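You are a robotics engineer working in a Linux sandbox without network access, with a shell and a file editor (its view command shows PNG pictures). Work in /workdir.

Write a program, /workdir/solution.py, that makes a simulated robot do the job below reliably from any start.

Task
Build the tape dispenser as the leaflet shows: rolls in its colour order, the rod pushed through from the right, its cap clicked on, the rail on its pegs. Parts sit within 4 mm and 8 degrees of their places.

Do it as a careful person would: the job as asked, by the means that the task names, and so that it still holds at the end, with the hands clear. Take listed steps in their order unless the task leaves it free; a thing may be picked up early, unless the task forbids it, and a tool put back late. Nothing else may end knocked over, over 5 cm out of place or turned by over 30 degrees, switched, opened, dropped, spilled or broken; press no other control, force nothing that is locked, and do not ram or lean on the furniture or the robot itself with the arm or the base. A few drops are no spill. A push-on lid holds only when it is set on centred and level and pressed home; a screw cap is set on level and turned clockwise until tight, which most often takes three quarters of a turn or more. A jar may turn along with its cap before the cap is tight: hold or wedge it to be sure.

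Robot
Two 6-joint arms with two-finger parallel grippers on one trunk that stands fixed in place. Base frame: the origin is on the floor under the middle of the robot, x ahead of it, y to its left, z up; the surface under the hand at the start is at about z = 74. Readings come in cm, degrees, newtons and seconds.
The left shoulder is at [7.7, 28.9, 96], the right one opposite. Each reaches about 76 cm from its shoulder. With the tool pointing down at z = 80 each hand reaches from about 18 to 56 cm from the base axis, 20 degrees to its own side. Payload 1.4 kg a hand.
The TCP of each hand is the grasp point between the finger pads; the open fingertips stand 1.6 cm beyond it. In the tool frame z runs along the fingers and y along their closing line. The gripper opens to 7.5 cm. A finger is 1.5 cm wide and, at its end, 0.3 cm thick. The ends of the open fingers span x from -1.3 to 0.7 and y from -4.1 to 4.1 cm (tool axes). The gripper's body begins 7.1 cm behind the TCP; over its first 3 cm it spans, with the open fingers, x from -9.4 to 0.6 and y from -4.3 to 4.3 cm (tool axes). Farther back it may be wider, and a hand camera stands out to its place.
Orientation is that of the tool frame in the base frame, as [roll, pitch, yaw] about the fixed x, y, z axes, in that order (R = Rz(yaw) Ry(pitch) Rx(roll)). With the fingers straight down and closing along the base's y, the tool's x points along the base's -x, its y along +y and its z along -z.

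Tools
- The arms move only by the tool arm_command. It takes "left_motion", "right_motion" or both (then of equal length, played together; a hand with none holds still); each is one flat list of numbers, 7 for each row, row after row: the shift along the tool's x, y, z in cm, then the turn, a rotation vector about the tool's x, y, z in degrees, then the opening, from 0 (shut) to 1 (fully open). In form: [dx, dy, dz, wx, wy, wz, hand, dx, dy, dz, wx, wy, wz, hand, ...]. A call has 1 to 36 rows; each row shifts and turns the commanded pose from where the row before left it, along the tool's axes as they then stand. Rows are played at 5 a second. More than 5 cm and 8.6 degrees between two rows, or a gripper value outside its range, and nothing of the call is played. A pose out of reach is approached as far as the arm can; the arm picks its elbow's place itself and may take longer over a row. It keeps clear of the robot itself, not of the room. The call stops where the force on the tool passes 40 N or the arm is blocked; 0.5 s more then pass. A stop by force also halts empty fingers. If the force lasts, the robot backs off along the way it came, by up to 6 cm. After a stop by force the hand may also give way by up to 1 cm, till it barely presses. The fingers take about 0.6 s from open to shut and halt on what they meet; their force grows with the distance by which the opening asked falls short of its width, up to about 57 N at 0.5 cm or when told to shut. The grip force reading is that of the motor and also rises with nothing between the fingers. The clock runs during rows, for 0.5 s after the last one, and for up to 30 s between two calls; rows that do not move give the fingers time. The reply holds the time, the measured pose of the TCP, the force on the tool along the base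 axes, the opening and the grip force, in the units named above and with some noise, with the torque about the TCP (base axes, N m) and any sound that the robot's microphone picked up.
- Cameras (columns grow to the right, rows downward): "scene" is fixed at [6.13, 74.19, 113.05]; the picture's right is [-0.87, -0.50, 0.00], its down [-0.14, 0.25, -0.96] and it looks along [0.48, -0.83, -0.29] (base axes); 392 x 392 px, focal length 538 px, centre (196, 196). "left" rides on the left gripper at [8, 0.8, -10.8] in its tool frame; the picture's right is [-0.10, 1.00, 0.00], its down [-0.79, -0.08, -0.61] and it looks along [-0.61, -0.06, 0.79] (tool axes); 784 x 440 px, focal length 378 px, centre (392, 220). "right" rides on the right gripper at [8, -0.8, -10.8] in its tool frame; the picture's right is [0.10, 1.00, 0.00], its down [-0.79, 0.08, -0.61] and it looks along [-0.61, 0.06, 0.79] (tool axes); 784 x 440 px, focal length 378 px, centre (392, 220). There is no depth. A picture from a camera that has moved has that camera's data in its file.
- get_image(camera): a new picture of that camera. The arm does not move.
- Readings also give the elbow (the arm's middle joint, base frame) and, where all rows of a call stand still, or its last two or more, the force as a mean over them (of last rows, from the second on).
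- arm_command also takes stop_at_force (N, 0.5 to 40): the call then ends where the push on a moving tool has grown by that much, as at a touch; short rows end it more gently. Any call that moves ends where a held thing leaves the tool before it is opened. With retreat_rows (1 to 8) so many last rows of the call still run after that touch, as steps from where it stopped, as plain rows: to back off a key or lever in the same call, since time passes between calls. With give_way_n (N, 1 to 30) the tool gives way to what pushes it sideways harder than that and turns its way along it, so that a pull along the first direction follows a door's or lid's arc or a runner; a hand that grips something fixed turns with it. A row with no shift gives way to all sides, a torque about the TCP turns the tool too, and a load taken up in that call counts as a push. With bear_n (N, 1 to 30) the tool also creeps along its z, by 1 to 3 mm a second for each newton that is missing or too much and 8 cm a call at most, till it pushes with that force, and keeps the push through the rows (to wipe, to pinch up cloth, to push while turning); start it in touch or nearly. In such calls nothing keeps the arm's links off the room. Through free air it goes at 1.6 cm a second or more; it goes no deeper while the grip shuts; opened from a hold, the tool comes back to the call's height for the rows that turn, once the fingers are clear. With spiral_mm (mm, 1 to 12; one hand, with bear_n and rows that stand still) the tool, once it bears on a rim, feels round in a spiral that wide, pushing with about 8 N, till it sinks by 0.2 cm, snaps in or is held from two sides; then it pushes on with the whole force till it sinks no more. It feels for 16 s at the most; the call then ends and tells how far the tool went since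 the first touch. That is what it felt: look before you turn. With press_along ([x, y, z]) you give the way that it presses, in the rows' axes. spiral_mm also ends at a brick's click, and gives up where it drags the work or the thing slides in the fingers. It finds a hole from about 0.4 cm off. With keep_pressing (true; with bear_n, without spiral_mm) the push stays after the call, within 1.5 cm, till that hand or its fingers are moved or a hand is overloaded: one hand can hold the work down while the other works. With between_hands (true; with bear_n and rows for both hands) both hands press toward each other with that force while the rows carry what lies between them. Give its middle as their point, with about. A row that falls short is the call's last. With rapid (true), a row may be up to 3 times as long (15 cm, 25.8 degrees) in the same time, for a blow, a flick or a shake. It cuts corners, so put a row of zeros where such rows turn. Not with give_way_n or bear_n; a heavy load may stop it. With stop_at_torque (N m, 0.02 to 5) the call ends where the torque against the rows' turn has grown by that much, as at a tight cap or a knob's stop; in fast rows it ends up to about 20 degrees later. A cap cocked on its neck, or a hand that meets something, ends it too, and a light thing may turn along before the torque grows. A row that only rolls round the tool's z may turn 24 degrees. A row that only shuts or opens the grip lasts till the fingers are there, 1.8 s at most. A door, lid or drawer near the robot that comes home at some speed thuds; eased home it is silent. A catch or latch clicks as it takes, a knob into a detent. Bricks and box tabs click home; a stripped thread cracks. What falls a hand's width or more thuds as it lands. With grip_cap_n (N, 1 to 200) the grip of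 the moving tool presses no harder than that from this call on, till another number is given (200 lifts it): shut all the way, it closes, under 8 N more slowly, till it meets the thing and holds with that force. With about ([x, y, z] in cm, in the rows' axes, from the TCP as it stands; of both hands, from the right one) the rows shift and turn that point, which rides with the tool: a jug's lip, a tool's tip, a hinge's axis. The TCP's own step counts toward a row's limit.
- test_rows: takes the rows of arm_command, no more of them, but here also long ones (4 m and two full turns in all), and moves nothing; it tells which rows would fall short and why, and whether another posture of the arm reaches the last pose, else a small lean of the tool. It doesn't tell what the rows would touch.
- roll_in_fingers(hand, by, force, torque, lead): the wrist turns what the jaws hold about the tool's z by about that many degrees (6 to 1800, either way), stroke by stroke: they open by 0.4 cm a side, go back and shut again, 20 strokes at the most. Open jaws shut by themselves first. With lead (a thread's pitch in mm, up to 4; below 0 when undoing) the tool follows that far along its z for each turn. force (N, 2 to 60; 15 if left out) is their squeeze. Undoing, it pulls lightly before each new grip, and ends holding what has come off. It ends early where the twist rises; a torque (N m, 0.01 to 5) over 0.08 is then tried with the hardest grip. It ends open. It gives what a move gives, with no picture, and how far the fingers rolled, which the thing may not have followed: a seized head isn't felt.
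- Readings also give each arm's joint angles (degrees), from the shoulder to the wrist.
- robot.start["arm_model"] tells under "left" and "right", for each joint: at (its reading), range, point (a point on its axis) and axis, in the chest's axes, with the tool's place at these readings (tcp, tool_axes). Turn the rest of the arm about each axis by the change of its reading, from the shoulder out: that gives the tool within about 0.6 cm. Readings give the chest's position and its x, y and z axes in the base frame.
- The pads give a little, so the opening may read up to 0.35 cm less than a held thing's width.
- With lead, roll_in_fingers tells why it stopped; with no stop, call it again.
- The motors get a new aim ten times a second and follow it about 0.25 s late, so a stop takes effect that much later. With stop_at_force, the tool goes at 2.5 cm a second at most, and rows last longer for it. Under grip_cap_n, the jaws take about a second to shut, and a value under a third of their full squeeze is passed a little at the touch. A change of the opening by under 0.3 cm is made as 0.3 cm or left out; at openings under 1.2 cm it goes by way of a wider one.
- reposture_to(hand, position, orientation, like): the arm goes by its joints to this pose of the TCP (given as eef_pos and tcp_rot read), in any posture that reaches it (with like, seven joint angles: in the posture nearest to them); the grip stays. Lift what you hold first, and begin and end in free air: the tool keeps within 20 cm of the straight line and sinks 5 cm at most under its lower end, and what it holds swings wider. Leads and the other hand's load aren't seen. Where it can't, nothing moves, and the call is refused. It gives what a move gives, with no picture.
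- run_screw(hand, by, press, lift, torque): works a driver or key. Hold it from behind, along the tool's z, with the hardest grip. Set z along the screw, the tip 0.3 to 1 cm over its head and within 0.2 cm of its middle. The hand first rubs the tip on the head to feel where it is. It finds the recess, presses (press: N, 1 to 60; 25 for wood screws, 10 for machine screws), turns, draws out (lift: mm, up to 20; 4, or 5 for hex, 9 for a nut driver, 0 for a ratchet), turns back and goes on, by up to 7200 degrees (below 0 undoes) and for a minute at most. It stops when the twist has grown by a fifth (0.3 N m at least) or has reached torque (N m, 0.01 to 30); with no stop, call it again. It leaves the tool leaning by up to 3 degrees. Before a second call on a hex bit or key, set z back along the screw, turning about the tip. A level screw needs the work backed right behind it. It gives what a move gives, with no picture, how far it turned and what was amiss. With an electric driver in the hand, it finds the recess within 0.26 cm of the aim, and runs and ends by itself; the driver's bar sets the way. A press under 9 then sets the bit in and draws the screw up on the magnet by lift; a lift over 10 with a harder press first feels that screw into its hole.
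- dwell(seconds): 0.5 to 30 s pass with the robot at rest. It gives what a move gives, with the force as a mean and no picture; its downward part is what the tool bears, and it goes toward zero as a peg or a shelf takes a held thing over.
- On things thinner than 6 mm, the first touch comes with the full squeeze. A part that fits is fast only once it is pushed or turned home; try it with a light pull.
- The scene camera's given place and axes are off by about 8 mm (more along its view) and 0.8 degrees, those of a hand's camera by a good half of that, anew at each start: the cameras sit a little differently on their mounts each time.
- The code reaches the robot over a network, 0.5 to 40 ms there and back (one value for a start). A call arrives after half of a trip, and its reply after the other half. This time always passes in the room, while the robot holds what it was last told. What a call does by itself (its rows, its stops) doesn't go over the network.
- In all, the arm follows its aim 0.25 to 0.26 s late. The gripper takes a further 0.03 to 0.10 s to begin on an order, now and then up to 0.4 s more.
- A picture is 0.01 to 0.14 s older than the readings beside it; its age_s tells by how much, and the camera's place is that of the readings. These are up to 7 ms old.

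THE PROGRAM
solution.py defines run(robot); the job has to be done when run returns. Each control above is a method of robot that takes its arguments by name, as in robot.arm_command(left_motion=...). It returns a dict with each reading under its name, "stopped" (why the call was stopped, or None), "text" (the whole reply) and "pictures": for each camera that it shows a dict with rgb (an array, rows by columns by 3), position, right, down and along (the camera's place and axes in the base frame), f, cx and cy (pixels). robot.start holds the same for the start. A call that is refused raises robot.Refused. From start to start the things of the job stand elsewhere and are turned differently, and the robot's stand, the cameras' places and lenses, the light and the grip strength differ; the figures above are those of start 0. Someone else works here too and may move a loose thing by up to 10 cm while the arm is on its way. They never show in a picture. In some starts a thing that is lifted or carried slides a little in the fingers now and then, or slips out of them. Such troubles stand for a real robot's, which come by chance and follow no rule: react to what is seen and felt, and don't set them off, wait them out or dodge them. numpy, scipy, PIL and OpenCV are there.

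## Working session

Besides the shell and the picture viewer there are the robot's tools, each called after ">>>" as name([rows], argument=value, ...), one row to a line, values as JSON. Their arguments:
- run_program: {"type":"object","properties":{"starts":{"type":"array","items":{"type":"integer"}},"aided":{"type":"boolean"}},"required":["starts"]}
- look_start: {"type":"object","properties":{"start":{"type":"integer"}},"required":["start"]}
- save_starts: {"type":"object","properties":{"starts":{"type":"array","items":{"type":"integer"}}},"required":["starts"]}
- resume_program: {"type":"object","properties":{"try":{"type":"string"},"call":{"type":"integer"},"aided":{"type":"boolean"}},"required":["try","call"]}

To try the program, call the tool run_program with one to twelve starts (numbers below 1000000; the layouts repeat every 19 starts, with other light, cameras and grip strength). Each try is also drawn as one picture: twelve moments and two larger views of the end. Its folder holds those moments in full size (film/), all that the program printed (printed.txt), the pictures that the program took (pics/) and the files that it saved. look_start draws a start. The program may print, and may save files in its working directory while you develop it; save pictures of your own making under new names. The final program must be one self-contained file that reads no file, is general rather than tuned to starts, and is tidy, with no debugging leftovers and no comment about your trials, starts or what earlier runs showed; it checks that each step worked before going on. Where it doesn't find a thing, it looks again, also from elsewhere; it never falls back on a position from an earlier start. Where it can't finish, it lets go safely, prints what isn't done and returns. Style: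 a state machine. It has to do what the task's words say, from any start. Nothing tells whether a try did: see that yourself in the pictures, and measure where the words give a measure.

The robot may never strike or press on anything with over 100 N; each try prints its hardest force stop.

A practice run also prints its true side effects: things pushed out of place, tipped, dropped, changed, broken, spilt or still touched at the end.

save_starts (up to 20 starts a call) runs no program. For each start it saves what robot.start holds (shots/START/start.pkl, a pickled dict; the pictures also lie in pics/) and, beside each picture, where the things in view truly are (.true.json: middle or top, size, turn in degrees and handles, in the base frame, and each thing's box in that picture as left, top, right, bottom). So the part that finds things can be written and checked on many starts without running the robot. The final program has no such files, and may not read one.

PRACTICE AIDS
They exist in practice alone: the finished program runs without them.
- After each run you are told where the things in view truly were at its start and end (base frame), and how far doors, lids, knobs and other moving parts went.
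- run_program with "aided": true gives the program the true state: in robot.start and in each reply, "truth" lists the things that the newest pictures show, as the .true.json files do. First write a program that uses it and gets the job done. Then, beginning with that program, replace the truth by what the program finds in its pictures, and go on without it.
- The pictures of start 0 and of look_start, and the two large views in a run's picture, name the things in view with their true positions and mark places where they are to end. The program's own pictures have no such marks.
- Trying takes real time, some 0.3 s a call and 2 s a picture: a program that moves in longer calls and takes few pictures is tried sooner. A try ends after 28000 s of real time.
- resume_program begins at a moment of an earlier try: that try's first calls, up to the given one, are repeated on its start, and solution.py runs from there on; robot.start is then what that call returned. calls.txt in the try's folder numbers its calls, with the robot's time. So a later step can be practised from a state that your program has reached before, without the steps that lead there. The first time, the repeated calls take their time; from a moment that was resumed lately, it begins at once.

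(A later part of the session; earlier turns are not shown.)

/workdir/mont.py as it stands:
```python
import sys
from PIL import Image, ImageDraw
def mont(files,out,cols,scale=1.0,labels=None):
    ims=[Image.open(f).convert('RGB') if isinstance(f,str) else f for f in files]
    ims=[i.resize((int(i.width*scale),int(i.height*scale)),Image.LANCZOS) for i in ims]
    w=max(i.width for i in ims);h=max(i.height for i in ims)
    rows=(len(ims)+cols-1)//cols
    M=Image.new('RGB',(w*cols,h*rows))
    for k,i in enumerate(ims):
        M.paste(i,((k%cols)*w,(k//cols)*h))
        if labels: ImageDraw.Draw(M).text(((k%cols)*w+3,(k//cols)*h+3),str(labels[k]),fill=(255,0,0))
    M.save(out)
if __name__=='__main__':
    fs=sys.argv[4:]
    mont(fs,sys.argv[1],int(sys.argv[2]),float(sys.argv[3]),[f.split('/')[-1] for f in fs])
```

>>> run_program(starts=[621,622,623,624,625,626,627,628,629,630,637,638])

```text
start 621: the program ran to its end; ended at 975 s after 555 calls; force stops 0; side effects: none; picture: runs/129_start621/film.png
truly, at the start (base frame, cm): dispenser base middle [34.2, 10.3, 76.8], turned 125.0 degrees; divider middle [38.6, 48.8, 78.5], turned -90.0 degrees; divider middle [38.6, 44.8, 78.5], turned -90.0 degrees; divider middle [38.6, 40.8, 78.5], turned -90.0 degrees; divider middle [38.6, 36.8, 78.5], turned -90.0 degrees; divider middle [38.6, 32.8, 78.5], turned -90.0 degrees; divider middle [38.6, 28.8, 78.5], turned -90.0 degrees; washi tape middle [25.1, -16.9, 77.2], turned 179.0 degrees; washi tape middle [25.1, -28.1, 77.2], turned 179.0 degrees; washi tape middle [25.1, -5.7, 77.2], turned 179.0 degrees; washi tape middle [25.1, -22.5, 77.2], turned 179.0 degrees; washi tape middle [25.1, -11.3, 77.2], turned 179.0 degrees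; dispenser rod middle [43.1, -16.4, 76.2], turned -92.0 degrees; front rail middle [22.1, 11.8, 76.3], turned -90.0 degrees; end cap middle [25.6, 32.8, 76.2], turned -90.0 degrees; blue project board middle [30.6, 10.3, 75.1], turned -90.0 degrees
truly, at the end (base frame, cm): dispenser base middle [35.7, 2.6, 76.8], turned -94.0 degrees; divider middle [37.5, 10.9, 80.0], turned 86.0 degrees; divider middle [37.3, 7.6, 80.0], turned 86.0 degrees; divider middle [37.0, 4.2, 80.0], turned 86.0 degrees; divider middle [36.8, 0.8, 80.0], turned 86.0 degrees; divider middle [36.6, -2.6, 80.0], turned -94.0 degrees; divider middle [36.4, -6.0, 80.0], turned -94.0 degrees; washi tape middle [37.4, 9.4, 79.8], turned -4.0 degrees; washi tape middle [37.1, 6.1, 79.8], turned -4.0 degrees; washi tape middle [36.9, 2.7, 79.8], turned -4.0 degrees; washi tape middle [36.7, -0.8, 79.8], turned -4.0 degrees; washi tape middle [36.5, -4.1, 79.8], turned -4.0 degrees; dispenser rod middle [37.0, 2.1, 79.8], turned -4.0 degrees; front rail middle [32.1, 2.9, 79.0], turned -94.0 degrees; end cap middle [37.7, 12.3, 79.8], turned 176.0 degrees; folded teal t-shirt middle [49.5, -48.2, 77.1], turned -89.0 degrees
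The dispenser is built.

start 622: the program ran to its end; ended at 906 s after 541 calls; force stops 0; side effects: none; picture: runs/129_start622/film.png
truly, at the start (base frame, cm): dispenser base middle [43.4, -3.4, 76.8], turned 103.0 degrees; divider middle [40.6, 30.1, 78.5], turned -90.0 degrees; divider middle [40.6, 26.1, 78.5], turned -90.0 degrees; divider middle [40.6, 22.1, 78.5], turned -90.0 degrees; divider middle [40.6, 18.1, 78.5], turned -90.0 degrees; divider middle [40.6, 14.1, 78.5], turned -90.0 degrees; divider middle [40.6, 10.1, 78.5], turned -90.0 degrees; washi tape middle [27.1, -35.6, 77.2], turned -178.0 degrees; washi tape middle [27.1, -46.8, 77.2], turned -178.0 degrees; washi tape middle [27.1, -24.4, 77.2], turned -178.0 degrees; washi tape middle [27.1, -41.2, 77.2], turned -178.0 degrees; washi tape middle [27.1, -30.0, 77.2], turned -178.0 degrees; dispenser rod middle [45.1, -35.1, 76.2], turned -98.0 degrees; front rail middle [24.5, -2.9, 76.3], turned 66.0 degrees; end cap middle [27.6, 14.1, 76.2], turned -90.0 degrees; blue project board middle [32.6, -8.4, 75.1], turned -90.0 degrees
truly, at the end (base frame, cm): dispenser base middle [29.2, 0.7, 76.8], turned -94.0 degrees; divider middle [31.1, 9.1, 80.0], turned -94.0 degrees; divider middle [30.9, 5.7, 80.0], turned -94.0 degrees; divider middle [30.6, 2.3, 80.0], turned -94.0 degrees; divider middle [30.4, -1.1, 80.0], turned -94.0 degrees; divider middle [30.1, -4.5, 80.0], turned -94.0 degrees; divider middle [29.8, -7.9, 80.0], turned -94.0 degrees; washi tape middle [30.9, 7.5, 79.8], turned -4.0 degrees; washi tape middle [30.7, 4.1, 79.8], turned -4.0 degrees; washi tape middle [30.5, 0.8, 79.8], turned -4.0 degrees; washi tape middle [30.2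, -2.6, 79.8], turned -4.0 degrees; washi tape middle [30.0, -6.0, 79.8], turned -4.0 degrees; dispenser rod middle [30.6, 0.2, 79.8], turned -4.0 degrees; front rail middle [25.7, 1.0, 79.0], turned 85.0 degrees; end cap middle [31.4, 10.4, 79.8], turned -4.0 degrees; blue project board middle [32.6, -8.3, 75.1], turned -90.0 degrees
The dispenser is built.

start 623: the program ran to its end; ended at 1094 s after 637 calls; force stops 0; side effects: none; picture: runs/129_start623/film.png
truly, at the start (base frame, cm): dispenser base middle [37.6, 13.8, 76.8], turned 99.0 degrees; divider middle [40.2, 51.6, 78.5], turned -90.0 degrees; divider middle [40.2, 47.6, 78.5], turned -90.0 degrees; divider middle [40.2, 43.6, 78.5], turned -90.0 degrees; divider middle [40.2, 39.6, 78.5], turned -90.0 degrees; divider middle [40.2, 35.6, 78.5], turned -90.0 degrees; divider middle [40.2, 31.6, 78.5], turned -90.0 degrees; washi tape middle [26.8, -14.1, 77.2], turned 179.0 degrees; washi tape middle [26.8, -25.3, 77.2], turned 179.0 degrees; washi tape middle [26.8, -2.9, 77.2], turned 179.0 degrees; washi tape middle [26.8, -19.7, 77.2], turned 179.0 degrees; washi tape middle [26.8, -8.5, 77.2], turned 179.0 degrees; dispenser rod middle [44.8, -13.6, 76.2], turned -93.0 degrees; front rail middle [21.2, 14.3, 76.3], turned -64.0 degrees; end cap middle [27.2, 35.6, 76.2], turned -90.0 degrees; blue project board middle [32.2, 13.1, 75.1], turned -90.0 degrees
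truly, at the end (base frame, cm): dispenser base middle [37.1, 3.3, 76.8], turned -94.0 degrees; divider middle [39.0, 11.6, 80.0], turned 86.0 degrees; divider middle [38.8, 8.2, 80.0], turned 86.0 degrees; divider middle [38.5, 4.9, 80.0], turned 86.0 degrees; divider middle [38.2, 1.5, 80.0], turned 86.0 degrees; divider middle [38.0, -1.9, 80.0], turned 86.0 degrees; divider middle [37.7, -5.3, 80.0], turned -94.0 degrees; washi tape middle [38.8, 9.7, 79.8], turned -4.0 degrees; washi tape middle [38.6, 6.7, 79.8], turned -4.0 degrees; washi tape middle [38.4, 3.4, 79.8], turned -4.0 degrees; washi tape middle [38.1, 0.0, 79.8], turned -4.0 degrees; washi tape middle [37.8, -3.4, 79.8], turned -4.0 degrees; dispenser rod middle [38.4, 2.8, 79.8], turned -4.0 degrees; front rail middle [33.5, 3.5, 79.0], turned -95.0 degrees; end cap middle [39.2, 13.0, 79.8], turned 175.0 degrees; folded teal t-shirt middle [49.5, -48.2, 77.1], turned -89.0 degrees
The dispenser is built.

start 624: the program ran to its end; ended at 1018 s after 588 calls; force stops 0; side effects: none; picture: runs/129_start624/film.png
truly, at the start (base frame, cm): dispenser base middle [39.3, 12.4, 76.8], turned -75.0 degrees; divider middle [39.0, 48.8, 78.5], turned -89.0 degrees; divider middle [39.1, 44.8, 78.5], turned -89.0 degrees; divider middle [39.2, 40.8, 78.5], turned -89.0 degrees; divider middle [39.3, 36.8, 78.5], turned -89.0 degrees; divider middle [39.4, 32.8, 78.5], turned -89.0 degrees; divider middle [39.5, 28.8, 78.5], turned -89.0 degrees; washi tape middle [27.1, -17.2, 77.2], turned -179.0 degrees; washi tape middle [27.4, -28.4, 77.2], turned -179.0 degrees; washi tape middle [26.8, -6.0, 77.2], turned -179.0 degrees; washi tape middle [27.2, -22.8, 77.2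], turned -179.0 degrees; washi tape middle [26.9, -11.6, 77.2], turned -179.0 degrees; dispenser rod middle [45.1, -16.2, 76.2], turned -94.0 degrees; front rail middle [26.3, 6.3, 76.3], turned 97.0 degrees; end cap middle [26.4, 32.5, 76.2], turned -89.0 degrees; blue project board middle [31.9, 10.1, 75.1], turned -89.0 degrees
truly, at the end (base frame, cm): dispenser base middle [36.8, 3.0, 76.8], turned -93.0 degrees; divider middle [38.6, 11.3, 80.0], turned 87.0 degrees; divider middle [38.4, 8.0, 80.0], turned 87.0 degrees; divider middle [38.2, 4.7, 80.0], turned 87.0 degrees; divider middle [38.0, 1.2, 80.0], turned 87.0 degrees; divider middle [37.8, -2.2, 80.0], turned -93.0 degrees; divider middle [37.5, -5.5, 80.0], turned -93.0 degrees; washi tape middle [38.4, 9.6, 79.8], turned 177.0 degrees; washi tape middle [38.2, 6.5, 79.8], turned -3.0 degrees; washi tape middle [38.0, 3.2, 79.8], turned 177.0 degrees; washi tape middle [37.9, -0.3, 79.8], turned 177.0 degrees; washi tape middle [37.6, -3.7, 79.8], turned -3.0 degrees; dispenser rod middle [38.1, 2.5, 79.8], turned -4.0 degrees; front rail middle [33.2, 3.2, 79.0], turned 86.0 degrees; end cap middle [38.8, 12.7, 79.8], turned 177.0 degrees; folded teal t-shirt middle [49.5, -48.2, 77.1], turned -89.0 degrees
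The dispenser is built.

start 625: the program ran to its end; ended at 983 s after 586 calls; force stops 0; side effects: none; picture: runs/129_start625/film.png
truly, at the start (base frame, cm): dispenser base middle [43.2, -5.8, 76.8], turned 71.0 degrees; divider middle [45.6, 29.0, 78.5], turned -89.0 degrees; divider middle [45.7, 25.0, 78.5], turned -89.0 degrees; divider middle [45.7, 21.0, 78.5], turned -89.0 degrees; divider middle [45.8, 17.0, 78.5], turned -89.0 degrees; divider middle [45.8, 13.0, 78.5], turned -89.0 degrees; divider middle [45.9, 9.0, 78.5], turned -89.0 degrees; washi tape middle [32.9, -36.8, 77.2], turned -179.0 degrees; washi tape middle [33.0, -48.0, 77.2], turned -179.0 degrees; washi tape middle [32.8, -25.6, 77.2], turned -179.0 degrees; washi tape middle [33.0, -42.4, 77.2], turned -179.0 degrees; washi tape middle [32.8, -31.2, 77.2], turned -179.0 degrees; dispenser rod middle [50.9, -36.1, 76.2], turned -93.0 degrees; front rail middle [31.7, -11.7, 76.3], turned -93.0 degrees; end cap middle [32.8, 12.9, 76.2], turned -89.0 degrees; blue project board middle [38.1, -9.6, 75.1], turned -89.0 degrees
truly, at the end (base frame, cm): dispenser base middle [31.6, 0.0, 76.8], turned -95.0 degrees; divider middle [33.6, 8.3, 80.0], turned -95.0 degrees; divider middle [33.3, 5.0, 80.0], turned -95.0 degrees; divider middle [33.0, 1.6, 80.0], turned -95.0 degrees; divider middle [32.7, -1.8, 80.0], turned -95.0 degrees; divider middle [32.4, -5.2, 80.0], turned -95.0 degrees; divider middle [32.1, -8.6, 80.0], turned -95.0 degrees; washi tape middle [33.4, 6.6, 79.8], turned -5.0 degrees; washi tape middle [33.1, 3.4, 79.8], turned -5.0 degrees; washi tape middle [32.8, 0.0, 79.8], turned -5.0 degrees; washi tape middle [32.6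, -3.3, 79.8], turned 175.0 degrees; washi tape middle [32.3, -6.7, 79.8], turned -5.0 degrees; dispenser rod middle [32.9, -0.5, 79.8], turned -5.0 degrees; front rail middle [28.0, 0.3, 79.0], turned -95.0 degrees; end cap middle [33.8, 9.7, 79.8], turned -5.0 degrees; blue project board middle [38.1, -9.5, 75.1], turned -89.0 degrees
The dispenser is built.

start 626: the program ran to its end; ended at 93 s after 70 calls; force stops 0; side effects: none; picture: runs/129_start626/film.png
truly, at the start (base frame, cm): dispenser base middle [43.8, -12.8, 76.8], turned -91.0 degrees; divider middle [41.0, 29.1, 78.5], turned -91.0 degrees; divider middle [41.0, 25.1, 78.5], turned -91.0 degrees; divider middle [41.0, 21.1, 78.5], turned -91.0 degrees; divider middle [40.9, 17.1, 78.5], turned -91.0 degrees; divider middle [40.9, 13.1, 78.5], turned -91.0 degrees; divider middle [40.8, 9.1, 78.5], turned -91.0 degrees; washi tape middle [26.9, -36.5, 77.2], turned 175.0 degrees; washi tape middle [26.8, -47.7, 77.2], turned 175.0 degrees; washi tape middle [27.0, -25.3, 77.2], turned 175.0 degrees; washi tape middle [26.9, -42.1, 77.2], turned 175.0 degrees; washi tape middle [27.0, -30.9, 77.2], turned 175.0 degrees; dispenser rod middle [44.9, -36.2, 76.2], turned -98.0 degrees; front rail middle [21.9, -6.3, 76.3], turned 102.0 degrees; end cap middle [27.9, 13.2, 76.2], turned -91.0 degrees; blue project board middle [32.7, -9.3, 75.1], turned -91.0 degrees
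truly, at the end (base frame, cm): dispenser base middle [43.8, -12.8, 76.8], turned -91.0 degrees; divider middle [41.0, 29.1, 78.5], turned -91.0 degrees; divider middle [41.0, 25.1, 78.5], turned -91.0 degrees; divider middle [41.0, 21.1, 78.5], turned -91.0 degrees; divider middle [40.9, 17.1, 78.5], turned -91.0 degrees; divider middle [40.9, 13.1, 78.5], turned -91.0 degrees; divider middle [40.8, 9.1, 78.5], turned -91.0 degrees; washi tape middle [26.9, -36.5, 77.2], turned 175.0 degrees; washi tape middle [26.8, -47.7, 77.2], turned 175.0 degrees; washi tape middle [27.0, -25.3, 77.2], turned 175.0 degrees; washi tape middle [26.9, -42.1, 77.2], turned 175.0 degrees; washi tape middle [27.0, -30.9, 77.2], turned 175.0 degrees; dispenser rod middle [44.9, -36.2, 76.2], turned -98.0 degrees; front rail middle [21.9, -6.3, 76.3], turned 102.0 degrees; end cap middle [27.9, 13.2, 76.2], turned -91.0 degrees; blue project board middle [32.7, -9.3, 75.1], turned -91.0 degrees
get_bearings: the left camera does not show its fingers and the board
get_bearings: the left camera does not show its fingers and the board
get_bearings: the left camera does not show its fingers and the board
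get_bearings: the left camera does not show its fingers and the board
get_bearings: the left camera does not show its fingers and the board
get_bearings: the left camera does not show its fingers and the board
get_bearings: the left camera does not show its fingers and the board
Not done: the pink roll is not built in; the yellow roll is not built in; the green roll is not built in; the blue roll is not built in; the purple roll is not built in; the rod is not built in; the cap is not built in; the divider is not built in; the rail is not built in; the rod is not home; the cap is not clicked on.

start 627: the program ran to its end; ended at 1022 s after 597 calls; force stops 0; side effects: none; picture: runs/129_start627/film.png
truly, at the start (base frame, cm): dispenser base middle [50.5, 1.6, 76.8], turned -95.0 degrees; divider middle [48.8, 33.8, 78.5], turned -89.0 degrees; divider middle [48.9, 29.8, 78.5], turned -89.0 degrees; divider middle [48.9, 25.8, 78.5], turned -89.0 degrees; divider middle [49.0, 21.8, 78.5], turned -89.0 degrees; divider middle [49.0, 17.8, 78.5], turned -89.0 degrees; divider middle [49.0, 13.8, 78.5], turned -89.0 degrees; washi tape middle [36.0, -32.1, 77.2], turned -176.0 degrees; washi tape middle [36.1, -43.3, 77.2], turned -176.0 degrees; washi tape middle [35.9, -20.9, 77.2], turned -176.0 degrees; washi tape middle [36.0, -37.7, 77.2], turned -176.0 degrees; washi tape middle [35.9, -26.5, 77.2], turned -176.0 degrees; dispenser rod middle [54.0, -31.4, 76.2], turned -96.0 degrees; front rail middle [37.8, 2.1, 76.3], turned 106.0 degrees; end cap middle [36.0, 17.6, 76.2], turned -89.0 degrees; blue project board middle [41.2, -4.8, 75.1], turned -89.0 degrees
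truly, at the end (base frame, cm): dispenser base middle [31.9, 2.4, 76.8], turned -94.0 degrees; divider middle [33.7, 10.8, 80.0], turned 86.0 degrees; divider middle [33.5, 7.4, 80.0], turned -94.0 degrees; divider middle [33.2, 4.0, 80.0], turned -94.0 degrees; divider middle [33.0, 0.6, 80.0], turned -94.0 degrees; divider middle [32.7, -2.8, 80.0], turned -94.0 degrees; divider middle [32.5, -6.1, 80.0], turned -94.0 degrees; washi tape middle [33.6, 8.9, 79.8], turned 176.0 degrees; washi tape middle [33.3, 5.6, 79.8], turned 176.0 degrees; washi tape middle [33.1, 2.6, 79.8], turned 176.0 degrees; washi tape middle [32.8, -0.9, 79.8], turned 176.0 degrees; washi tape middle [32.6, -4.4, 79.8], turned -4.0 degrees; dispenser rod middle [33.2, 2.0, 79.8], turned 176.0 degrees; front rail middle [28.3, 2.6, 79.0], turned -94.0 degrees; end cap middle [34.0, 12.2, 79.8], turned -4.0 degrees; blue project board middle [41.2, -4.8, 75.1], turned -89.0 degrees
The dispenser is built.

start 628: the program ran to its end; ended at 946 s after 572 calls; force stops 0; side effects: none; picture: runs/129_start628/film.png
truly, at the start (base frame, cm): dispenser base middle [38.3, -3.0, 76.8], turned 150.0 degrees; divider middle [40.3, 35.0, 78.5], turned -91.0 degrees; divider middle [40.3, 31.0, 78.5], turned -91.0 degrees; divider middle [40.2, 27.0, 78.5], turned -91.0 degrees; divider middle [40.2, 23.0, 78.5], turned -91.0 degrees; divider middle [40.1, 19.0, 78.5], turned -91.0 degrees; divider middle [40.1, 15.0, 78.5], turned -91.0 degrees; washi tape middle [26.0, -30.5, 77.2], turned 178.0 degrees; washi tape middle [25.8, -41.7, 77.2], turned 178.0 degrees; washi tape middle [26.1, -19.3, 77.2], turned 178.0 degrees; washi tape middle [25.9, -36.1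, 77.2], turned 178.0 degrees; washi tape middle [26.0, -24.9, 77.2], turned 178.0 degrees; dispenser rod middle [44.0, -30.2, 76.2], turned -95.0 degrees; front rail middle [23.3, -1.8, 76.3], turned -91.0 degrees; end cap middle [27.1, 19.2, 76.2], turned -91.0 degrees; blue project board middle [31.8, -3.4, 75.1], turned -91.0 degrees
truly, at the end (base frame, cm): dispenser base middle [33.3, 2.4, 76.8], turned -95.0 degrees; divider middle [35.2, 10.8, 80.0], turned 84.0 degrees; divider middle [34.9, 7.3, 80.0], turned -95.0 degrees; divider middle [34.6, 4.0, 80.0], turned -95.0 degrees; divider middle [34.4, 0.6, 80.0], turned -95.0 degrees; divider middle [34.0, -2.8, 80.0], turned -95.0 degrees; divider middle [33.8, -6.2, 80.0], turned -95.0 degrees; washi tape middle [35.1, 8.8, 79.8], turned -5.0 degrees; washi tape middle [34.8, 5.7, 79.8], turned -5.0 degrees; washi tape middle [34.5, 2.5, 79.8], turned -5.0 degrees; washi tape middle [34.2, -0.9, 79.8], turned 175.0 degrees; washi tape middle [33.9, -4.3, 79.8], turned -5.0 degrees; dispenser rod middle [34.5, 2.0, 79.8], turned -5.0 degrees; front rail middle [29.7, 2.7, 79.0], turned -95.0 degrees; end cap middle [35.5, 12.3, 79.8], turned -5.0 degrees; blue project board middle [31.8, -3.2, 75.1], turned -91.0 degrees
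The dispenser is built.

start 629: the program ran to its end; ended at 1088 s after 617 calls; force stops 0; side effects: none; picture: runs/129_start629/film.png
truly, at the start (base frame, cm): dispenser base middle [42.4, 16.4, 76.8], turned -110.0 degrees; divider middle [40.0, 52.1, 78.5], turned -90.0 degrees; divider middle [40.0, 48.1, 78.5], turned -90.0 degrees; divider middle [40.0, 44.1, 78.5], turned -90.0 degrees; divider middle [40.0, 40.1, 78.5], turned -90.0 degrees; divider middle [40.0, 36.1, 78.5], turned -90.0 degrees; divider middle [40.0, 32.1, 78.5], turned -90.0 degrees; washi tape middle [26.4, -13.6, 77.2], turned -180.0 degrees; washi tape middle [26.4, -24.8, 77.2], turned -180.0 degrees; washi tape middle [26.4, -2.4, 77.2], turned -180.0 degrees; washi tape middle [26.4, -19.2, 77.2], turned -180.0 degrees; washi tape middle [26.4, -8.0, 77.2], turned -180.0 degrees; dispenser rod middle [44.4, -13.1, 76.2], turned -98.0 degrees; front rail middle [26.1, 11.8, 76.3], turned 60.0 degrees; end cap middle [27.0, 36.1, 76.2], turned -90.0 degrees; blue project board middle [32.0, 13.6, 75.1], turned -90.0 degrees
truly, at the end (base frame, cm): dispenser base middle [37.2, 2.2, 76.8], turned -95.0 degrees; divider middle [39.1, 10.5, 80.0], turned 85.0 degrees; divider middle [38.8, 7.1, 80.0], turned 85.0 degrees; divider middle [38.5, 3.8, 80.0], turned 85.0 degrees; divider middle [38.3, 0.4, 80.0], turned 85.0 degrees; divider middle [38.0, -3.0, 80.0], turned 85.0 degrees; divider middle [37.7, -6.3, 80.0], turned 85.0 degrees; washi tape middle [39.0, 8.6, 79.8], turned -5.0 degrees; washi tape middle [38.7, 5.4, 79.8], turned 175.0 degrees; washi tape middle [38.4, 2.3, 79.8], turned -5.0 degrees; washi tape middle [38.1, -1.1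, 79.8], turned 175.0 degrees; washi tape middle [37.9, -4.5, 79.8], turned -5.0 degrees; dispenser rod middle [38.5, 1.7, 79.8], turned -5.0 degrees; front rail middle [33.6, 2.4, 79.0], turned -95.0 degrees; end cap middle [39.3, 11.9, 79.8], turned -5.0 degrees; folded teal t-shirt middle [49.6, -48.2, 77.1], turned -89.0 degrees
The dispenser is built.

start 630: the program ran to its end; ended at 1033 s after 593 calls; force stops 0; side effects: none; picture: runs/129_start630/film.png
truly, at the start (base frame, cm): dispenser base middle [36.9, -11.3, 76.8], turned -90.0 degrees; divider middle [41.7, 36.0, 78.5], turned -90.0 degrees; divider middle [41.6, 32.0, 78.5], turned -90.0 degrees; divider middle [41.6, 28.0, 78.5], turned -90.0 degrees; divider middle [41.6, 24.0, 78.5], turned -90.0 degrees; divider middle [41.6, 20.0, 78.5], turned -90.0 degrees; divider middle [41.5, 16.0, 78.5], turned -90.0 degrees; washi tape middle [27.7, -29.6, 77.2], turned 175.0 degrees; washi tape middle [27.6, -40.8, 77.2], turned 175.0 degrees; washi tape middle [27.8, -18.4, 77.2], turned 175.0 degrees; washi tape middle [27.7, -35.2, 77.2], turned 175.0 degrees; washi tape middle [27.7, -24.0, 77.2], turned 175.0 degrees; dispenser rod middle [45.7, -29.3, 76.2], turned -92.0 degrees; front rail middle [24.0, 4.9, 76.3], turned -59.0 degrees; end cap middle [28.6, 20.0, 76.2], turned -90.0 degrees; blue project board middle [33.4, -2.5, 75.1], turned -90.0 degrees
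truly, at the end (base frame, cm): dispenser base middle [37.4, 2.9, 76.8], turned -95.0 degrees; divider middle [39.3, 11.2, 80.0], turned 85.0 degrees; divider middle [39.0, 7.9, 80.0], turned 85.0 degrees; divider middle [38.8, 4.5, 80.0], turned -95.0 degrees; divider middle [38.5, 1.1, 80.0], turned -95.0 degrees; divider middle [38.2, -2.3, 80.0], turned -95.0 degrees; divider middle [37.9, -5.7, 80.0], turned -95.0 degrees; washi tape middle [39.2, 9.4, 79.8], turned -5.0 degrees; washi tape middle [39.0, 6.4, 79.8], turned 175.0 degrees; washi tape middle [38.7, 3.0, 79.8], turned 175.0 degrees; washi tape middle [38.3, -0.4, 79.8], turned -5.0 degrees; washi tape middle [38.0, -3.8, 79.8], turned -5.0 degrees; dispenser rod middle [38.6, 2.4, 79.8], turned -5.0 degrees; front rail middle [33.8, 3.3, 79.0], turned -95.0 degrees; end cap middle [39.4, 12.6, 79.8], turned -5.0 degrees; folded teal t-shirt middle [49.5, -63.2, 77.1], turned -89.0 degrees
The dispenser is built.

start 637: the program ran to its end; ended at 984 s after 578 calls; force stops 0; side effects: none; picture: runs/129_start637/film.png
truly, at the start (base frame, cm): dispenser base middle [47.5, 2.9, 76.8], turned 99.0 degrees; divider middle [44.0, 39.9, 78.5], turned -90.0 degrees; divider middle [44.1, 35.9, 78.5], turned -90.0 degrees; divider middle [44.1, 31.9, 78.5], turned -90.0 degrees; divider middle [44.1, 27.9, 78.5], turned -90.0 degrees; divider middle [44.1, 23.9, 78.5], turned -90.0 degrees; divider middle [44.1, 19.9, 78.5], turned -90.0 degrees; washi tape middle [30.7, -25.9, 77.2], turned 179.0 degrees; washi tape middle [30.7, -37.1, 77.2], turned 179.0 degrees; washi tape middle [30.7, -14.7, 77.2], turned 179.0 degrees; washi tape middle [30.7, -31.5, 77.2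], turned 179.0 degrees; washi tape middle [30.7, -20.3, 77.2], turned 179.0 degrees; dispenser rod middle [48.7, -25.3, 76.2], turned -98.0 degrees; front rail middle [29.7, -7.5, 76.3], turned -11.0 degrees; end cap middle [31.1, 23.8, 76.2], turned -90.0 degrees; blue project board middle [36.1, 1.4, 75.1], turned -90.0 degrees
truly, at the end (base frame, cm): dispenser base middle [31.8, 2.3, 76.8], turned -95.0 degrees; divider middle [33.7, 10.7, 80.0], turned 85.0 degrees; divider middle [33.5, 7.3, 80.0], turned 85.0 degrees; divider middle [33.2, 3.9, 80.0], turned -95.0 degrees; divider middle [32.9, 0.5, 80.0], turned -95.0 degrees; divider middle [32.7, -2.9, 80.0], turned -95.0 degrees; divider middle [32.4, -6.2, 80.0], turned -95.0 degrees; washi tape middle [33.5, 9.0, 79.8], turned 175.0 degrees; washi tape middle [33.3, 5.7, 79.8], turned -5.0 degrees; washi tape middle [33.0, 2.4, 79.8], turned -5.0 degrees; washi tape middle [32.7, -1.0, 79.8], turned -5.0 degrees; washi tape middle [32.5, -4.4, 79.8], turned 175.0 degrees; dispenser rod middle [33.2, 2.0, 79.8], turned -5.0 degrees; front rail middle [28.2, 2.6, 79.0], turned -95.0 degrees; end cap middle [34.0, 12.2, 79.8], turned -4.0 degrees; folded teal t-shirt middle [54.6, -58.2, 77.1], turned -89.0 degrees
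The dispenser is built.

start 638: the program ran to its end; ended at 916 s after 539 calls; force stops 0; side effects: none; picture: runs/129_start638/film.png
truly, at the start (base frame, cm): dispenser base middle [38.6, 6.0, 76.8], turned -90.0 degrees; divider middle [41.3, 43.0, 78.5], turned -90.0 degrees; divider middle [41.3, 39.0, 78.5], turned -90.0 degrees; divider middle [41.3, 35.0, 78.5], turned -90.0 degrees; divider middle [41.3, 31.0, 78.5], turned -90.0 degrees; divider middle [41.3, 27.0, 78.5], turned -90.0 degrees; divider middle [41.3, 23.0, 78.5], turned -90.0 degrees; washi tape middle [27.7, -22.7, 77.2], turned -180.0 degrees; washi tape middle [27.7, -33.9, 77.2], turned -180.0 degrees; washi tape middle [27.8, -11.5, 77.2], turned -180.0 degrees; washi tape middle [27.7, -28.3, 77.2], turned -180.0 degrees; washi tape middle [27.8, -17.1, 77.2], turned -180.0 degrees; dispenser rod middle [45.7, -22.2, 76.2], turned -91.0 degrees; front rail middle [23.0, 17.5, 76.3], turned -81.0 degrees; end cap middle [28.3, 27.0, 76.2], turned -90.0 degrees; blue project board middle [33.3, 4.5, 75.1], turned -90.0 degrees
truly, at the end (base frame, cm): dispenser base middle [32.8, 3.4, 76.8], turned -95.0 degrees; divider middle [34.7, 11.8, 80.0], turned 85.0 degrees; divider middle [34.4, 8.4, 80.0], turned 85.0 degrees; divider middle [34.1, 5.0, 80.0], turned 85.0 degrees; divider middle [33.9, 1.6, 80.0], turned -95.0 degrees; divider middle [33.6, -1.8, 80.0], turned -95.0 degrees; divider middle [33.3, -5.2, 80.0], turned -95.0 degrees; washi tape middle [34.5, 10.2, 79.8], turned -5.0 degrees; washi tape middle [34.2, 6.9, 79.8], turned 175.0 degrees; washi tape middle [33.9, 3.5, 79.8], turned -5.0 degrees; washi tape middle [33.7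, 0.1, 79.8], turned -5.0 degrees; washi tape middle [33.4, -3.3, 79.8], turned -5.0 degrees; dispenser rod middle [34.1, 2.9, 79.8], turned 175.0 degrees; front rail middle [29.2, 3.7, 79.0], turned -95.0 degrees; end cap middle [34.9, 13.1, 79.8], turned 175.0 degrees; folded teal t-shirt middle [49.5, -53.2, 77.1], turned -89.0 degrees
The dispenser is built.
```

```bash
cd /workdir && ls runs/129_start626/pics | head -50; P=runs/129_start626/pics; python3 mont.py v/a.png 2 0.85 $(ls $P/*.png | head -6); cat src/c_view.py
```

```text
000_left.json
000_left.png
000_right.json
000_right.png
000_scene.json
000_scene.png
002_left.json
002_left.png
005_left.json
005_left.png
007_left.json
007_left.png
010_left.json
010_left.png
012_left.json
012_left.png
014_left.json
014_left.png
017_left.json
017_left.png
019_left.json
019_left.png
022_left.json
022_left.png
024_left.json
024_left.png
026_left.json
026_left.png
029_left.json
029_left.png
031_left.json
031_left.png
034_left.json
034_left.png
036_left.json
036_left.png
038_left.json
038_left.png
041_left.json
041_left.png
043_left.json
043_left.png
046_left.json
046_left.png
048_left.json
048_left.png
050_left.json
050_left.png
053_left.json
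053_left.png
# ---------------------------------------------------------------- pictures

GRID = 2.0
BOARD = np.array([17.0, 43.0])
MAT_COLOUR = np.array([101.0, 120.0, 158.0])


def ground(points):
    """The level of the board, or of the table round it, under these points."""
    return -0.8 * (np.abs(points[..., :2]) > BOARD + 0.5).any(-1)


def sample(image, uv):
    """Bilinear samples at pixel coordinates; zero outside the picture."""
    points = (uv.reshape(-1, 2) - 0.5).clip(-9999, 9999).astype(np.float32)
    padded = np.zeros((-(-max(len(points), 1) // 1000) * 1000, 2), np.float32)
    padded[:len(points)] = points
    out = cv2.remap(image, padded.reshape(-1, 1000, 2), None, cv2.INTER_LINEAR, borderValue=0)
    channels = image.shape[2:]
    return out.reshape((-1,) + channels)[:len(points)].reshape(uv.shape[:-1] + channels).astype(np.float32)


def ramp(value, low, high):
    return np.clip((value - low) / (high - low), 0, 1)


def square(size):
    return np.ones((size, size), np.uint8)


def band(value, low, high, soft):
    return ramp(value, low - soft, low + soft) * (1 - ramp(value, high - soft, high + soft))


def mat_gain(raw, usual):
    """The factors that give the mat about its standard colour, or the usual ones if too little of it shows."""
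    small = cv2.GaussianBlur(raw.astype(np.float32), (0, 0), 2)[::4, ::4].reshape(-1, 3) + 1
    r, g, b = (small * usual).T
    mat = (b > 1.18 * r) & (b > 1.08 * g) & (g > 0.97 * r) & (g < 1.5 * r) & (b > 20)
    if mat.any():
        blueness = np.log(b / r)
        mat &= (blueness > 0.63 * np.percentile(blueness[mat], 75)) & (b > 0.5 * np.percentile(b[mat], 85))
    if mat.sum() < 300:
        return usual
    gain = (MAT_COLOUR + 1) / np.median(small[mat], axis=0)
    sheen = np.clip(0.4 * np.log(gain / gain[1]), -0.06, 0.06)   # this much of the mat's cast is not the light's
    return np.float32(gain / np.exp(sheen))


class Shades:
    """The colours of a picture, scaled by a gain."""

    def __init__(self, raw, gain):
        self.raw = raw.astype(np.float32)
        r, g, b = cv2.split(np.log(cv2.GaussianBlur(self.raw * gain, (0, 0), 1.0) + 8))
        self.warm, self.tint, self.light = r - b, r + b - 2 * g, g - float(np.log(MAT_COLOUR[1] + 8))
        self.hue, self.chroma = np.degrees(np.arctan2(self.tint, self.warm)), np.hypot(self.tint, self.warm)

    def hued(self, low, high, chroma):
        half = (high - low) / 2
        outside = ramp(np.abs(wrap(self.hue - low - half)), half - 3, half + 3)
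        return (1 - outside) * ramp(self.chroma, 0.8 * chroma, 1.2 * chroma)


COLOURS = {
    "mat": lambda s: s.hued(143, 179, 0.24) * (1 - ramp(s.chroma, 0.6, 0.7)) * ramp(s.light, -1.3, -1.0),
    "white": lambda s: band(s.warm, -0.17, 0.24, 0.05) * band(s.tint, -0.17, 0.14, 0.04) * ramp(s.light, -0.6, -0.3),
    "steel": lambda s: band(s.warm, -0.2, 0.4, 0.05) * band(s.tint, -0.17, 0.14, 0.04) * ramp(s.light, -0.6, -0.3),
    "wood": lambda s: np.max([s.hued(-22, 20, 0.25), 0.4 * s.hued(-42, 0, 0.25),   # a roll throws its colour on it
                              s.hued(-50, 20, 0.13) * ramp(s.raw[..., 0], 240, 250)], axis=0),
    "table": lambda s: ramp(s.warm, -0.1, 0.1),
    "glare": lambda s: np.maximum(ramp(s.light, 0.3, 0.5) * (1 - ramp(s.chroma, 0.15, 0.3)),
                                  ramp(s.raw[..., 1], 238, 250)),
    "dark": lambda s: band(s.warm, -0.33, 0.33, 0.05) * (1 - ramp(s.light, 0.0, 0.25)),
    "red": lambda s: np.maximum(s.hued(26, 56, 0.42), 0.45 * s.hued(50, 70, 0.55)),    # in shade, red is like pink
    "rosy": lambda s: np.max([s.hued(56, 96, 0.17), s.hued(88, 136, 0.24),
                              0.45 * s.hued(40, 62, 0.55)], axis=0),                   # over wood, pink is like red
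    "violet": lambda s: s.hued(56, 136, 0.24) * ramp(s.hue, 56, 136),
    "blue": lambda s: np.maximum(s.hued(180, 228, 0.2), s.hued(162, 200, 0.62)),
    "green": lambda s: np.maximum(s.hued(234, 292, 0.22), 0.45 * s.hued(280, 306, 0.22)),
    "yellow": lambda s: np.maximum(s.hued(298, 338, 0.2), 0.45 * s.hued(330, 345, 0.4)),   # in shade, like wood
}


class View:
    """One picture of a hand camera, with the camera's pose and the fingers in front of it."""

    def __init__(self, picture, gain=1.0):
        self.raw = np.ascontiguousarray(np.asarray(picture["rgb"])[..., :3], np.uint8)
        self.f, self.centre = picture["f"], np.array([picture["cx"], picture["cy"]])
        self.size = np.array(self.raw.shape[1::-1])
        self.given = frame(square_up(np.array([picture[k] for k in ("right", "down", "along")]).T), picture["position"])
        self.pose, self.fixed, self.fingers, self.tool = None, False, [], None
        self.gain, self.uncovered = mat_gain(self.raw, gain), None
        shades = Shades(self.raw, self.gain)
        self.maps = {colour: (255 * rule(shades) + 0.5).astype(np.uint8) for colour, rule in COLOURS.items()}

    def stand(self, tool, mount, width):
        """Sets the pose of the hand that took the picture."""
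        self.tool, self.pose = tool, tool @ mount
        self.fingers = finger_solids(tool, width) + [(PALM, tool)]

    def map(self, colour):
        """How much each pixel looks like that material, from 0 to 1."""
        return self.maps[colour].astype(np.float32) / 255

    def likeness(self, colour, uv):
        """The same, at these pixel coordinates."""
        return sample(self.maps[colour], uv) / 255

    def rays(self, uv):
        return np.c_[(uv - self.centre) / self.f, np.ones(len(uv))]

    def project(self, points, pose=None):
        local = apply(inverse(self.pose if pose is None else pose), points)
        return self.centre + self.f * local[..., :2] / np.maximum(local[..., 2:], 0.5)

    def inside(self, uv, border=2):
        return ((uv > border) & (uv < self.size - border)).all(-1)

    def onto(self, uv, z, pose=None):
        """Where the sight lines of these pixels meet the level z."""
        pose = self.pose if pose is None else pose
        rays = self.rays(uv) @ pose[:3, :3].T
        return pose[:3, 3] + rays * ((z - pose[2, 3]) / np.minimum(rays[:, 2], -1e-3))[:, None]

    def clear(self):
        """The pixels that the hands do not cover."""
        if self.uncovered is None:
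            mask = np.ones(self.raw.shape[:2], np.uint8)
            for solid, T in self.fingers:
                points = apply(T, solid.points)
                if apply(inverse(self.pose), points)[:, 2].max() > 2:
                    cv2.fillConvexPoly(mask, cv2.convexHull(self.project(points).clip(-9999, 9999).astype(np.int32)), 0)
            self.uncovered = cv2.erode(mask, square(11))
        return self.uncovered

    def hidden(self, points, others=(), margin=0.12, fingers=True):
        """Which points lie behind the fingers or behind one of the (solid, pose) pairs."""
        eye, out = self.pose[:3, 3], np.zeros(len(points), bool)
        rays = points - eye
        rays = rays / np.linalg.norm(rays, axis=1, keepdims=True)
        for solid, T in itertools.chain(self.fingers if fingers else (), others):
            middle = apply(T, solid.centre) - eye
            close = middle @ middle - np.maximum(rays @ middle, 0) ** 2 < (solid.radius + 3 * abs(margin)) ** 2
            if close.any():
                back = inverse(T)
                out[close] |= solid.blocks(apply(back, eye), apply(back, points[close]), margin)
        return out


def grid_points(view):
    """Sub-pixel points on the mat's thin bright lines, with the lines' normals."""
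    mat = cv2.morphologyEx((view.map("mat") > 0.5).astype(np.uint8), cv2.MORPH_CLOSE, square(3))
    mat = cv2.erode(mat, square(7), borderValue=0) > 0
    if mat.sum() < 2000:
        return np.zeros((0, 2)), np.zeros((0, 2))
    grey = cv2.GaussianBlur(np.log(view.raw[..., :2].sum(2, np.float32) + 30), (0, 0), 1.1)
    gx, gy = (cv2.Sobel(grey, cv2.CV_32F, i, 1 - i) / 8 for i in (1, 0))
    xx, xy, yy = (cv2.Sobel(grey, cv2.CV_32F, i, 2 - i) / 4 for i in (2, 1, 0))
    angle = np.arctan2(cv2.GaussianBlur(2 * gx * gy, (0, 0), 3), cv2.GaussianBlur(gx * gx - gy * gy, (0, 0), 3)) / 2
    nx, ny = np.cos(angle), np.sin(angle)
    crest = -(xx * nx * nx + 2 * xy * nx * ny + yy * ny * ny)
    offset = (gx * nx + gy * ny) / np.maximum(crest, 1e-6)
    on = mat & (crest > max(2.6 * np.median(np.abs((xx - yy)[mat])), 0.002)) & (np.abs(offset) < 0.6)
    rows, columns = np.nonzero(on)
    normals = np.c_[nx[on], ny[on]]
    return np.c_[columns, rows] + 0.5 + normals * offset[on][:, None], normals


def grid_fix(view, guess):
    """The camera's pose from the grid, true up to whole cells; None if the grid is not clear."""
    uv, normals = grid_points(view)
    if len(uv) < 200:
        return None
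    R, t, rays = guess[:3, :3], guess[:3, 3], view.rays(uv)
    planes = np.cross(rays, np.c_[-normals[:, 1], normals[:, 0], np.zeros(len(uv))])
    planes /= np.linalg.norm(planes, axis=1, keepdims=True)
    for scale in (0.2, 0.15, 0.1, 0.07, 0.05):
        turned = planes @ R.T
        along = np.abs(turned[:, :2]).argmin(1)
        error, J = turned[np.arange(len(uv)), along], np.cross(turned, EYE[along])[:, 2]
        weighted = J / (1 + (error / scale) ** 2) ** 2
        R = turn(-Z * (weighted @ error) / (weighted @ J + 0.3)) @ R
    keep = (np.abs(error) < 0.17) & (rays @ R[2] < -0.3 * np.linalg.norm(rays, axis=1))
    rays, across = rays[keep], 1 - along[keep]
    if min((across == 0).sum(), (across == 1).sum()) < 50:
        return None
    index = np.arange(len(rays))
    few = np.concatenate([index[across == k][::max(1, (across == k).sum() // 350)] for k in (0, 1)])
    heights = t[2] + np.arange(-2.5, 2.51, 0.1)

    def regularity(rotation):
        d = rays[few] @ rotation.T
        waves = np.exp(-2j * np.pi / GRID * heights[:, None] * d[np.arange(len(few)), across[few]] / d[:, 2])
        sums = np.array([waves[:, across[few] == k].mean(1) for k in (0, 1)])
        i = np.abs(sums).sum(0).argmax()
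        return np.abs(sums[:, i]).sum(), rotation, heights[i], -np.angle(sums[:, i]) * GRID / 2 / np.pi

    def most_regular(rotations):
        return max(map(regularity, rotations), key=lambda result: result[0])

    for tilts in ((0,), np.arange(-4, 5) * 0.026):
        best = most_regular(turn([a, b, 0]) @ R for a in tilts for b in tilts)
        for step in (0.02, 0.01, 0.005):
            for _ in range(4):
                tried = most_regular(turn(s * step * a) @ best[1] for a in EYE for s in (1, -1))
                if tried[0] <= best[0]:
                    break
                best = tried
        if best[0] > 1.7:
            break
    _, R, height, phase = best
    t = np.r_[phase + GRID * np.round((t[:2] - phase) / GRID), height]
    for scale in (5, 4, 3, 2, 1.5, 1, 0.7, 0.5, 0.5):
        d = rays @ R.T
        on_line = t - d * (t[2] / d[:, 2])[:, None]
        on_line[index, across] = np.round(on_line[index, across] / GRID) * GRID
        direction = EYE[1 - across]
        planes = np.cross(on_line - t, direction)
        pixels = view.f / np.linalg.norm((planes @ R)[:, :2], axis=1)
        error = (planes * d).sum(1) * pixels
        J = np.c_[-np.cross(direction, d), np.cross(d, planes)] * pixels[:, None]
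        weighted = J.T / (1 + (error / scale) ** 2) ** 2
        information = weighted @ J + np.diag([1, 1, 1, 100, 100, 100])
        step = -np.linalg.solve(information, weighted @ error)
        t, R = t + step[:3], turn(step[3:]) @ R
    good = np.abs(error) < 1
    clear = min(good[across == k].mean() for k in (0, 1)) > 0.6
    if not clear or np.sqrt(np.diag(np.linalg.inv(information))[:3].max()) > 0.1:
        return None
    return frame(R, t)


def edge_cells(view, pose):
    """By how many cells the pose is off along x and along y, where a rim of the board shows it."""
    mat = cv2.morphologyEx(view.map("mat"), cv2.MORPH_CLOSE, square(3)) * view.clear()
    table = view.map("table") * view.clear()
    _, labels, stats, _ = cv2.connectedComponentsWithStats((cv2.erode(mat, square(7)) > 0.5).astype(np.uint8))
    u, v = np.meshgrid(np.arange(4, view.size[0], 8), np.arange(4, view.size[1], 8))
    solid = (labels[v, u] > 0) & (stats[labels[v, u], 4] > 2500)
    seen = view.onto(np.c_[u[solid], v[solid]], 0, pose)
    seen = seen[np.linalg.norm(seen - pose[:3, 3], axis=1) < 3 * pose[2, 3]]
    cells = [None, None]
    for k in (0, 1) if len(seen) > 50 else ():
        best = 8.0
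        run = np.arange(seen[:, 1 - k].min(), seen[:, 1 - k].max(), 0.5)
        for sign in (1, -1):
            outer = np.sort(sign * seen[:, k])[-4]
            for rim in 1 + GRID * (np.floor((outer - 1) / GRID) + np.arange(3)):
                points = np.zeros((3, len(run), 3))
                points[..., 1 - k], points[..., k] = run, sign * (rim + np.array([[-0.45], [0.45], [1.5]]))
                uv = view.project(points, pose)
                length = 0.5 * (sample(mat, uv[0]) * (1 - sample(mat, uv[1])) * sample(table, uv[2]) > 0.5).sum()
                if length > best:
                    best, cells[k] = length, int(round(sign * (BOARD[k] - rim) / GRID))
    return cells
```

View /workdir/v/a.png

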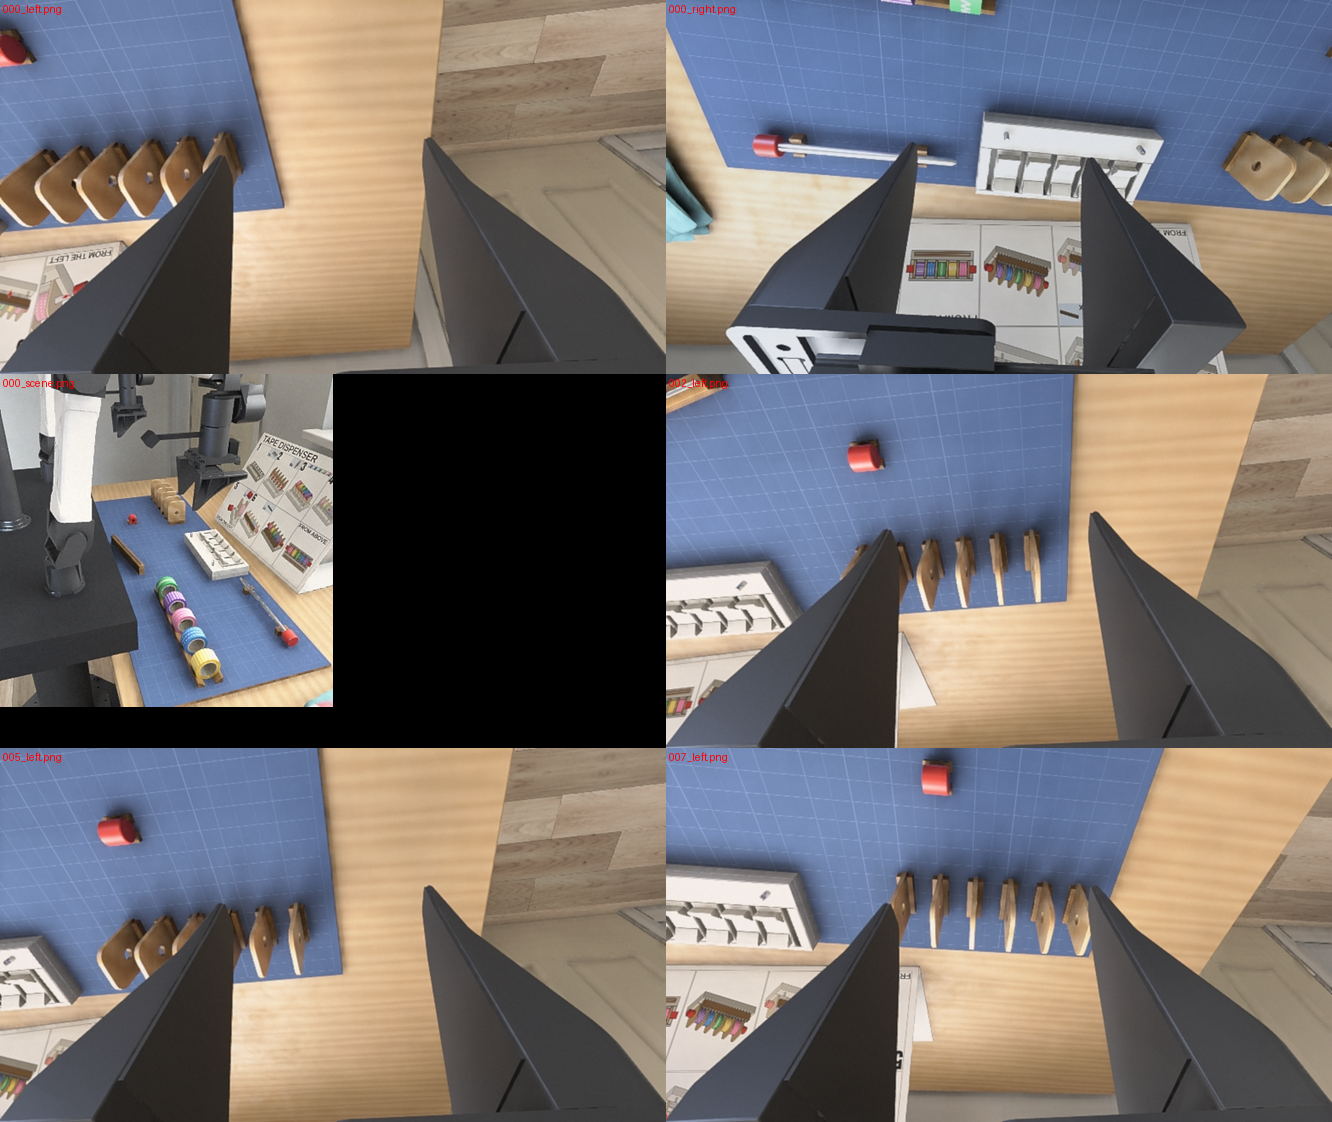

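```bash
cd /workdir && grep -n "def find_mount" -A32 src/f_arm.py; grep -n "def mount_from\|def finger_\|^FINGER\|^PALM" -A14 src/*.py | cut -d: -f2- | cut -c1-150 | head -150
```

```text
204:    def find_mount(self, view, least):
205-        """Finds where the camera truly sits on the hand, if that share of the open fingers' outline shows."""
206-        view.pose = inverse(self.reading) @ view.given
207-        fit = Fit(finger_outline(self.width), np.eye(4), [0.45] * 3 + [0.4] * 3, [view])
208-        note("mount", self.hand, fit.support, difference(np.eye(4), fit.pose) * [1, 1, 1, 57, 57, 57])  #dev
209-        if fit.support > least:
210-            self.mount = inverse(fit.pose) @ view.pose
211-
212-    def look(self, free=True):
213-        """A picture with the camera's true pose. In free air it also teaches the calibration."""
214-        view, back = self.picture(), inverse(self.mount)
215-        view.stand(self.pose, self.mount, self.width)
216-        fix = grid_fix(view, view.pose)
217-        if fix is not None:
218-            fix = self.whole_cells(view, fix)
219-        if fix is not None:
220-            view.stand(fix @ back, self.mount, self.width)
221-            view.fixed, self.gain = True, np.sqrt(self.gain * view.gain)
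222-            if free:
223-                self.cal.learn(self.q, self.slack, view.tool)
224-            self.cal.pin(self.q, self.slack, view.tool)
225-        return view
226-
227-    def whole_cells(self, view, fix):
228-        """Settles which grid cells are in view, by the calibration and by the board's rims."""
229-        cells = [None, None]
230-        for _ in range(2 if self.cal.anchor is not None else 0):
231-            steps = [range(-2, 3) if cell is None else [cell] for cell in cells]
232-            options = [shift(GRID * i, GRID * j) @ fix for i, j in itertools.product(*steps)]
233-            misfit = self.cal.misfit(self.q, self.slack, [T @ inverse(self.mount) for T in options])
234-            best, second = np.sort([*misfit, np.inf])[:2]
235-            if best < self.cal.GATE and second > 2 * best + 10:
236-                return options[misfit.argmin()]
4:FINGER_BACK = [(0.57, 0.3, 1.45), (0.57, 0.36, 0.92), (0.57, 0.6, -0.18), (0.57, 0.73, -0.88), (0.57, 0.95, -1.58),
src/e_parts.py-5-               (0.57, 1.4, -2.58), (0.57, 1.8, -3.58), (0.57, 2.2, -4.58), (0.57, 2.42, -5.08)]
6:FINGER_BLADE = [(-0.68, 0.03, 1.5), (-1.08, 0.05, 1.12), (-1.53, 0.06, 0.59), (-2.18, 0.08, -0.03),
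src/e_parts.py-7-                (-2.73, 0.11, -0.73), (-3.38, 0.15, -1.38), (-4.08, 0.2, -2.23)]
8:FINGER = [[(x, y, z) for z, far, thick in levels for x, y in ((0.6, 0), (0.6, thick), (far, 0), (far, 0.3))]
src/e_parts.py-9-          for levels in ([(1.6, -0.55, 0.3), (-1.2, -3.3, 0.8)],
src/e_parts.py-10-                         [(-1.2, -3.3, 0.8), (-5.2, -7.0, 2.5), (-7.1, -9.4, 2.6)])]
11:FINGER_SOLIDS = {side: [Solid(np.array(points) * [1, side, 1]) for points in FINGER] for side in (1, -1)}
12:PALM = Solid(box((-9.4, 0.65), (-5.6, 5.6), (-10.5, -6.5)))
src/e_parts.py-13-WRIST = Solid(apply(shift(x=-4.4) @ spin(X, 90), drum(3.8, -22, -10, 8)))
src/e_parts.py-14-FOREARM = Solid(box((-26, 4), (-4, 4), (-5, 5)))
src/e_parts.py-15-CAMERA = Solid(np.vstack([box((7.0, 10.2), (-2, 2), (-13.4, -10)), box((-2,), (-1, 1), (-13.4, -11.5))]))
src/e_parts.py-16-
src/e_parts.py-17-
18:def finger_solids(tool, width):
src/e_parts.py-19-    return [(solid, tool @ shift(y=side * width / 2)) for side in (1, -1) for solid in FINGER_SOLIDS[side]]
src/e_parts.py-20-
src/e_parts.py-21-

src/e_parts.py-23-    return finger_solids(tool, width) + [(PALM, tool), (WRIST, tool), (CAMERA, tool)]
src/e_parts.py-24-
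src/e_parts.py-25-
26:def finger_outline(width):
src/e_parts.py-27-    borders = []

src/e_parts.py-29-        back, blade = (np.array(path) * [1, side, 1] + side * width / 2 * Y for path in (FINGER_BACK, FINGER_BLADE))
:-side], X), (blade[::side], -side * Y)]
src/e_parts.py-31-    return Shape("dark", [PALM.points - 9 * Z], borders=borders, spacing=0.15)
src/e_parts.py-32-
src/e_parts.py-33-

:side]), side * Y) for side in sides]
src/e_parts.py-36-
src/e_parts.py-37-
src/e_parts.py-38-# Every part's frame has y along the rod and z up, as the part sits in the finished dispenser.
src/e_parts.py-39-DECK, PITCH, AXIS_X, AXIS_Z, PEG_X, PEG_Y = 2.6, 3.42, 1.2, 5.12, -3.6, 7.5
src/e_parts.py-40-TOP, ROLL_Z = AXIS_Z + 3.7, 5.02
```

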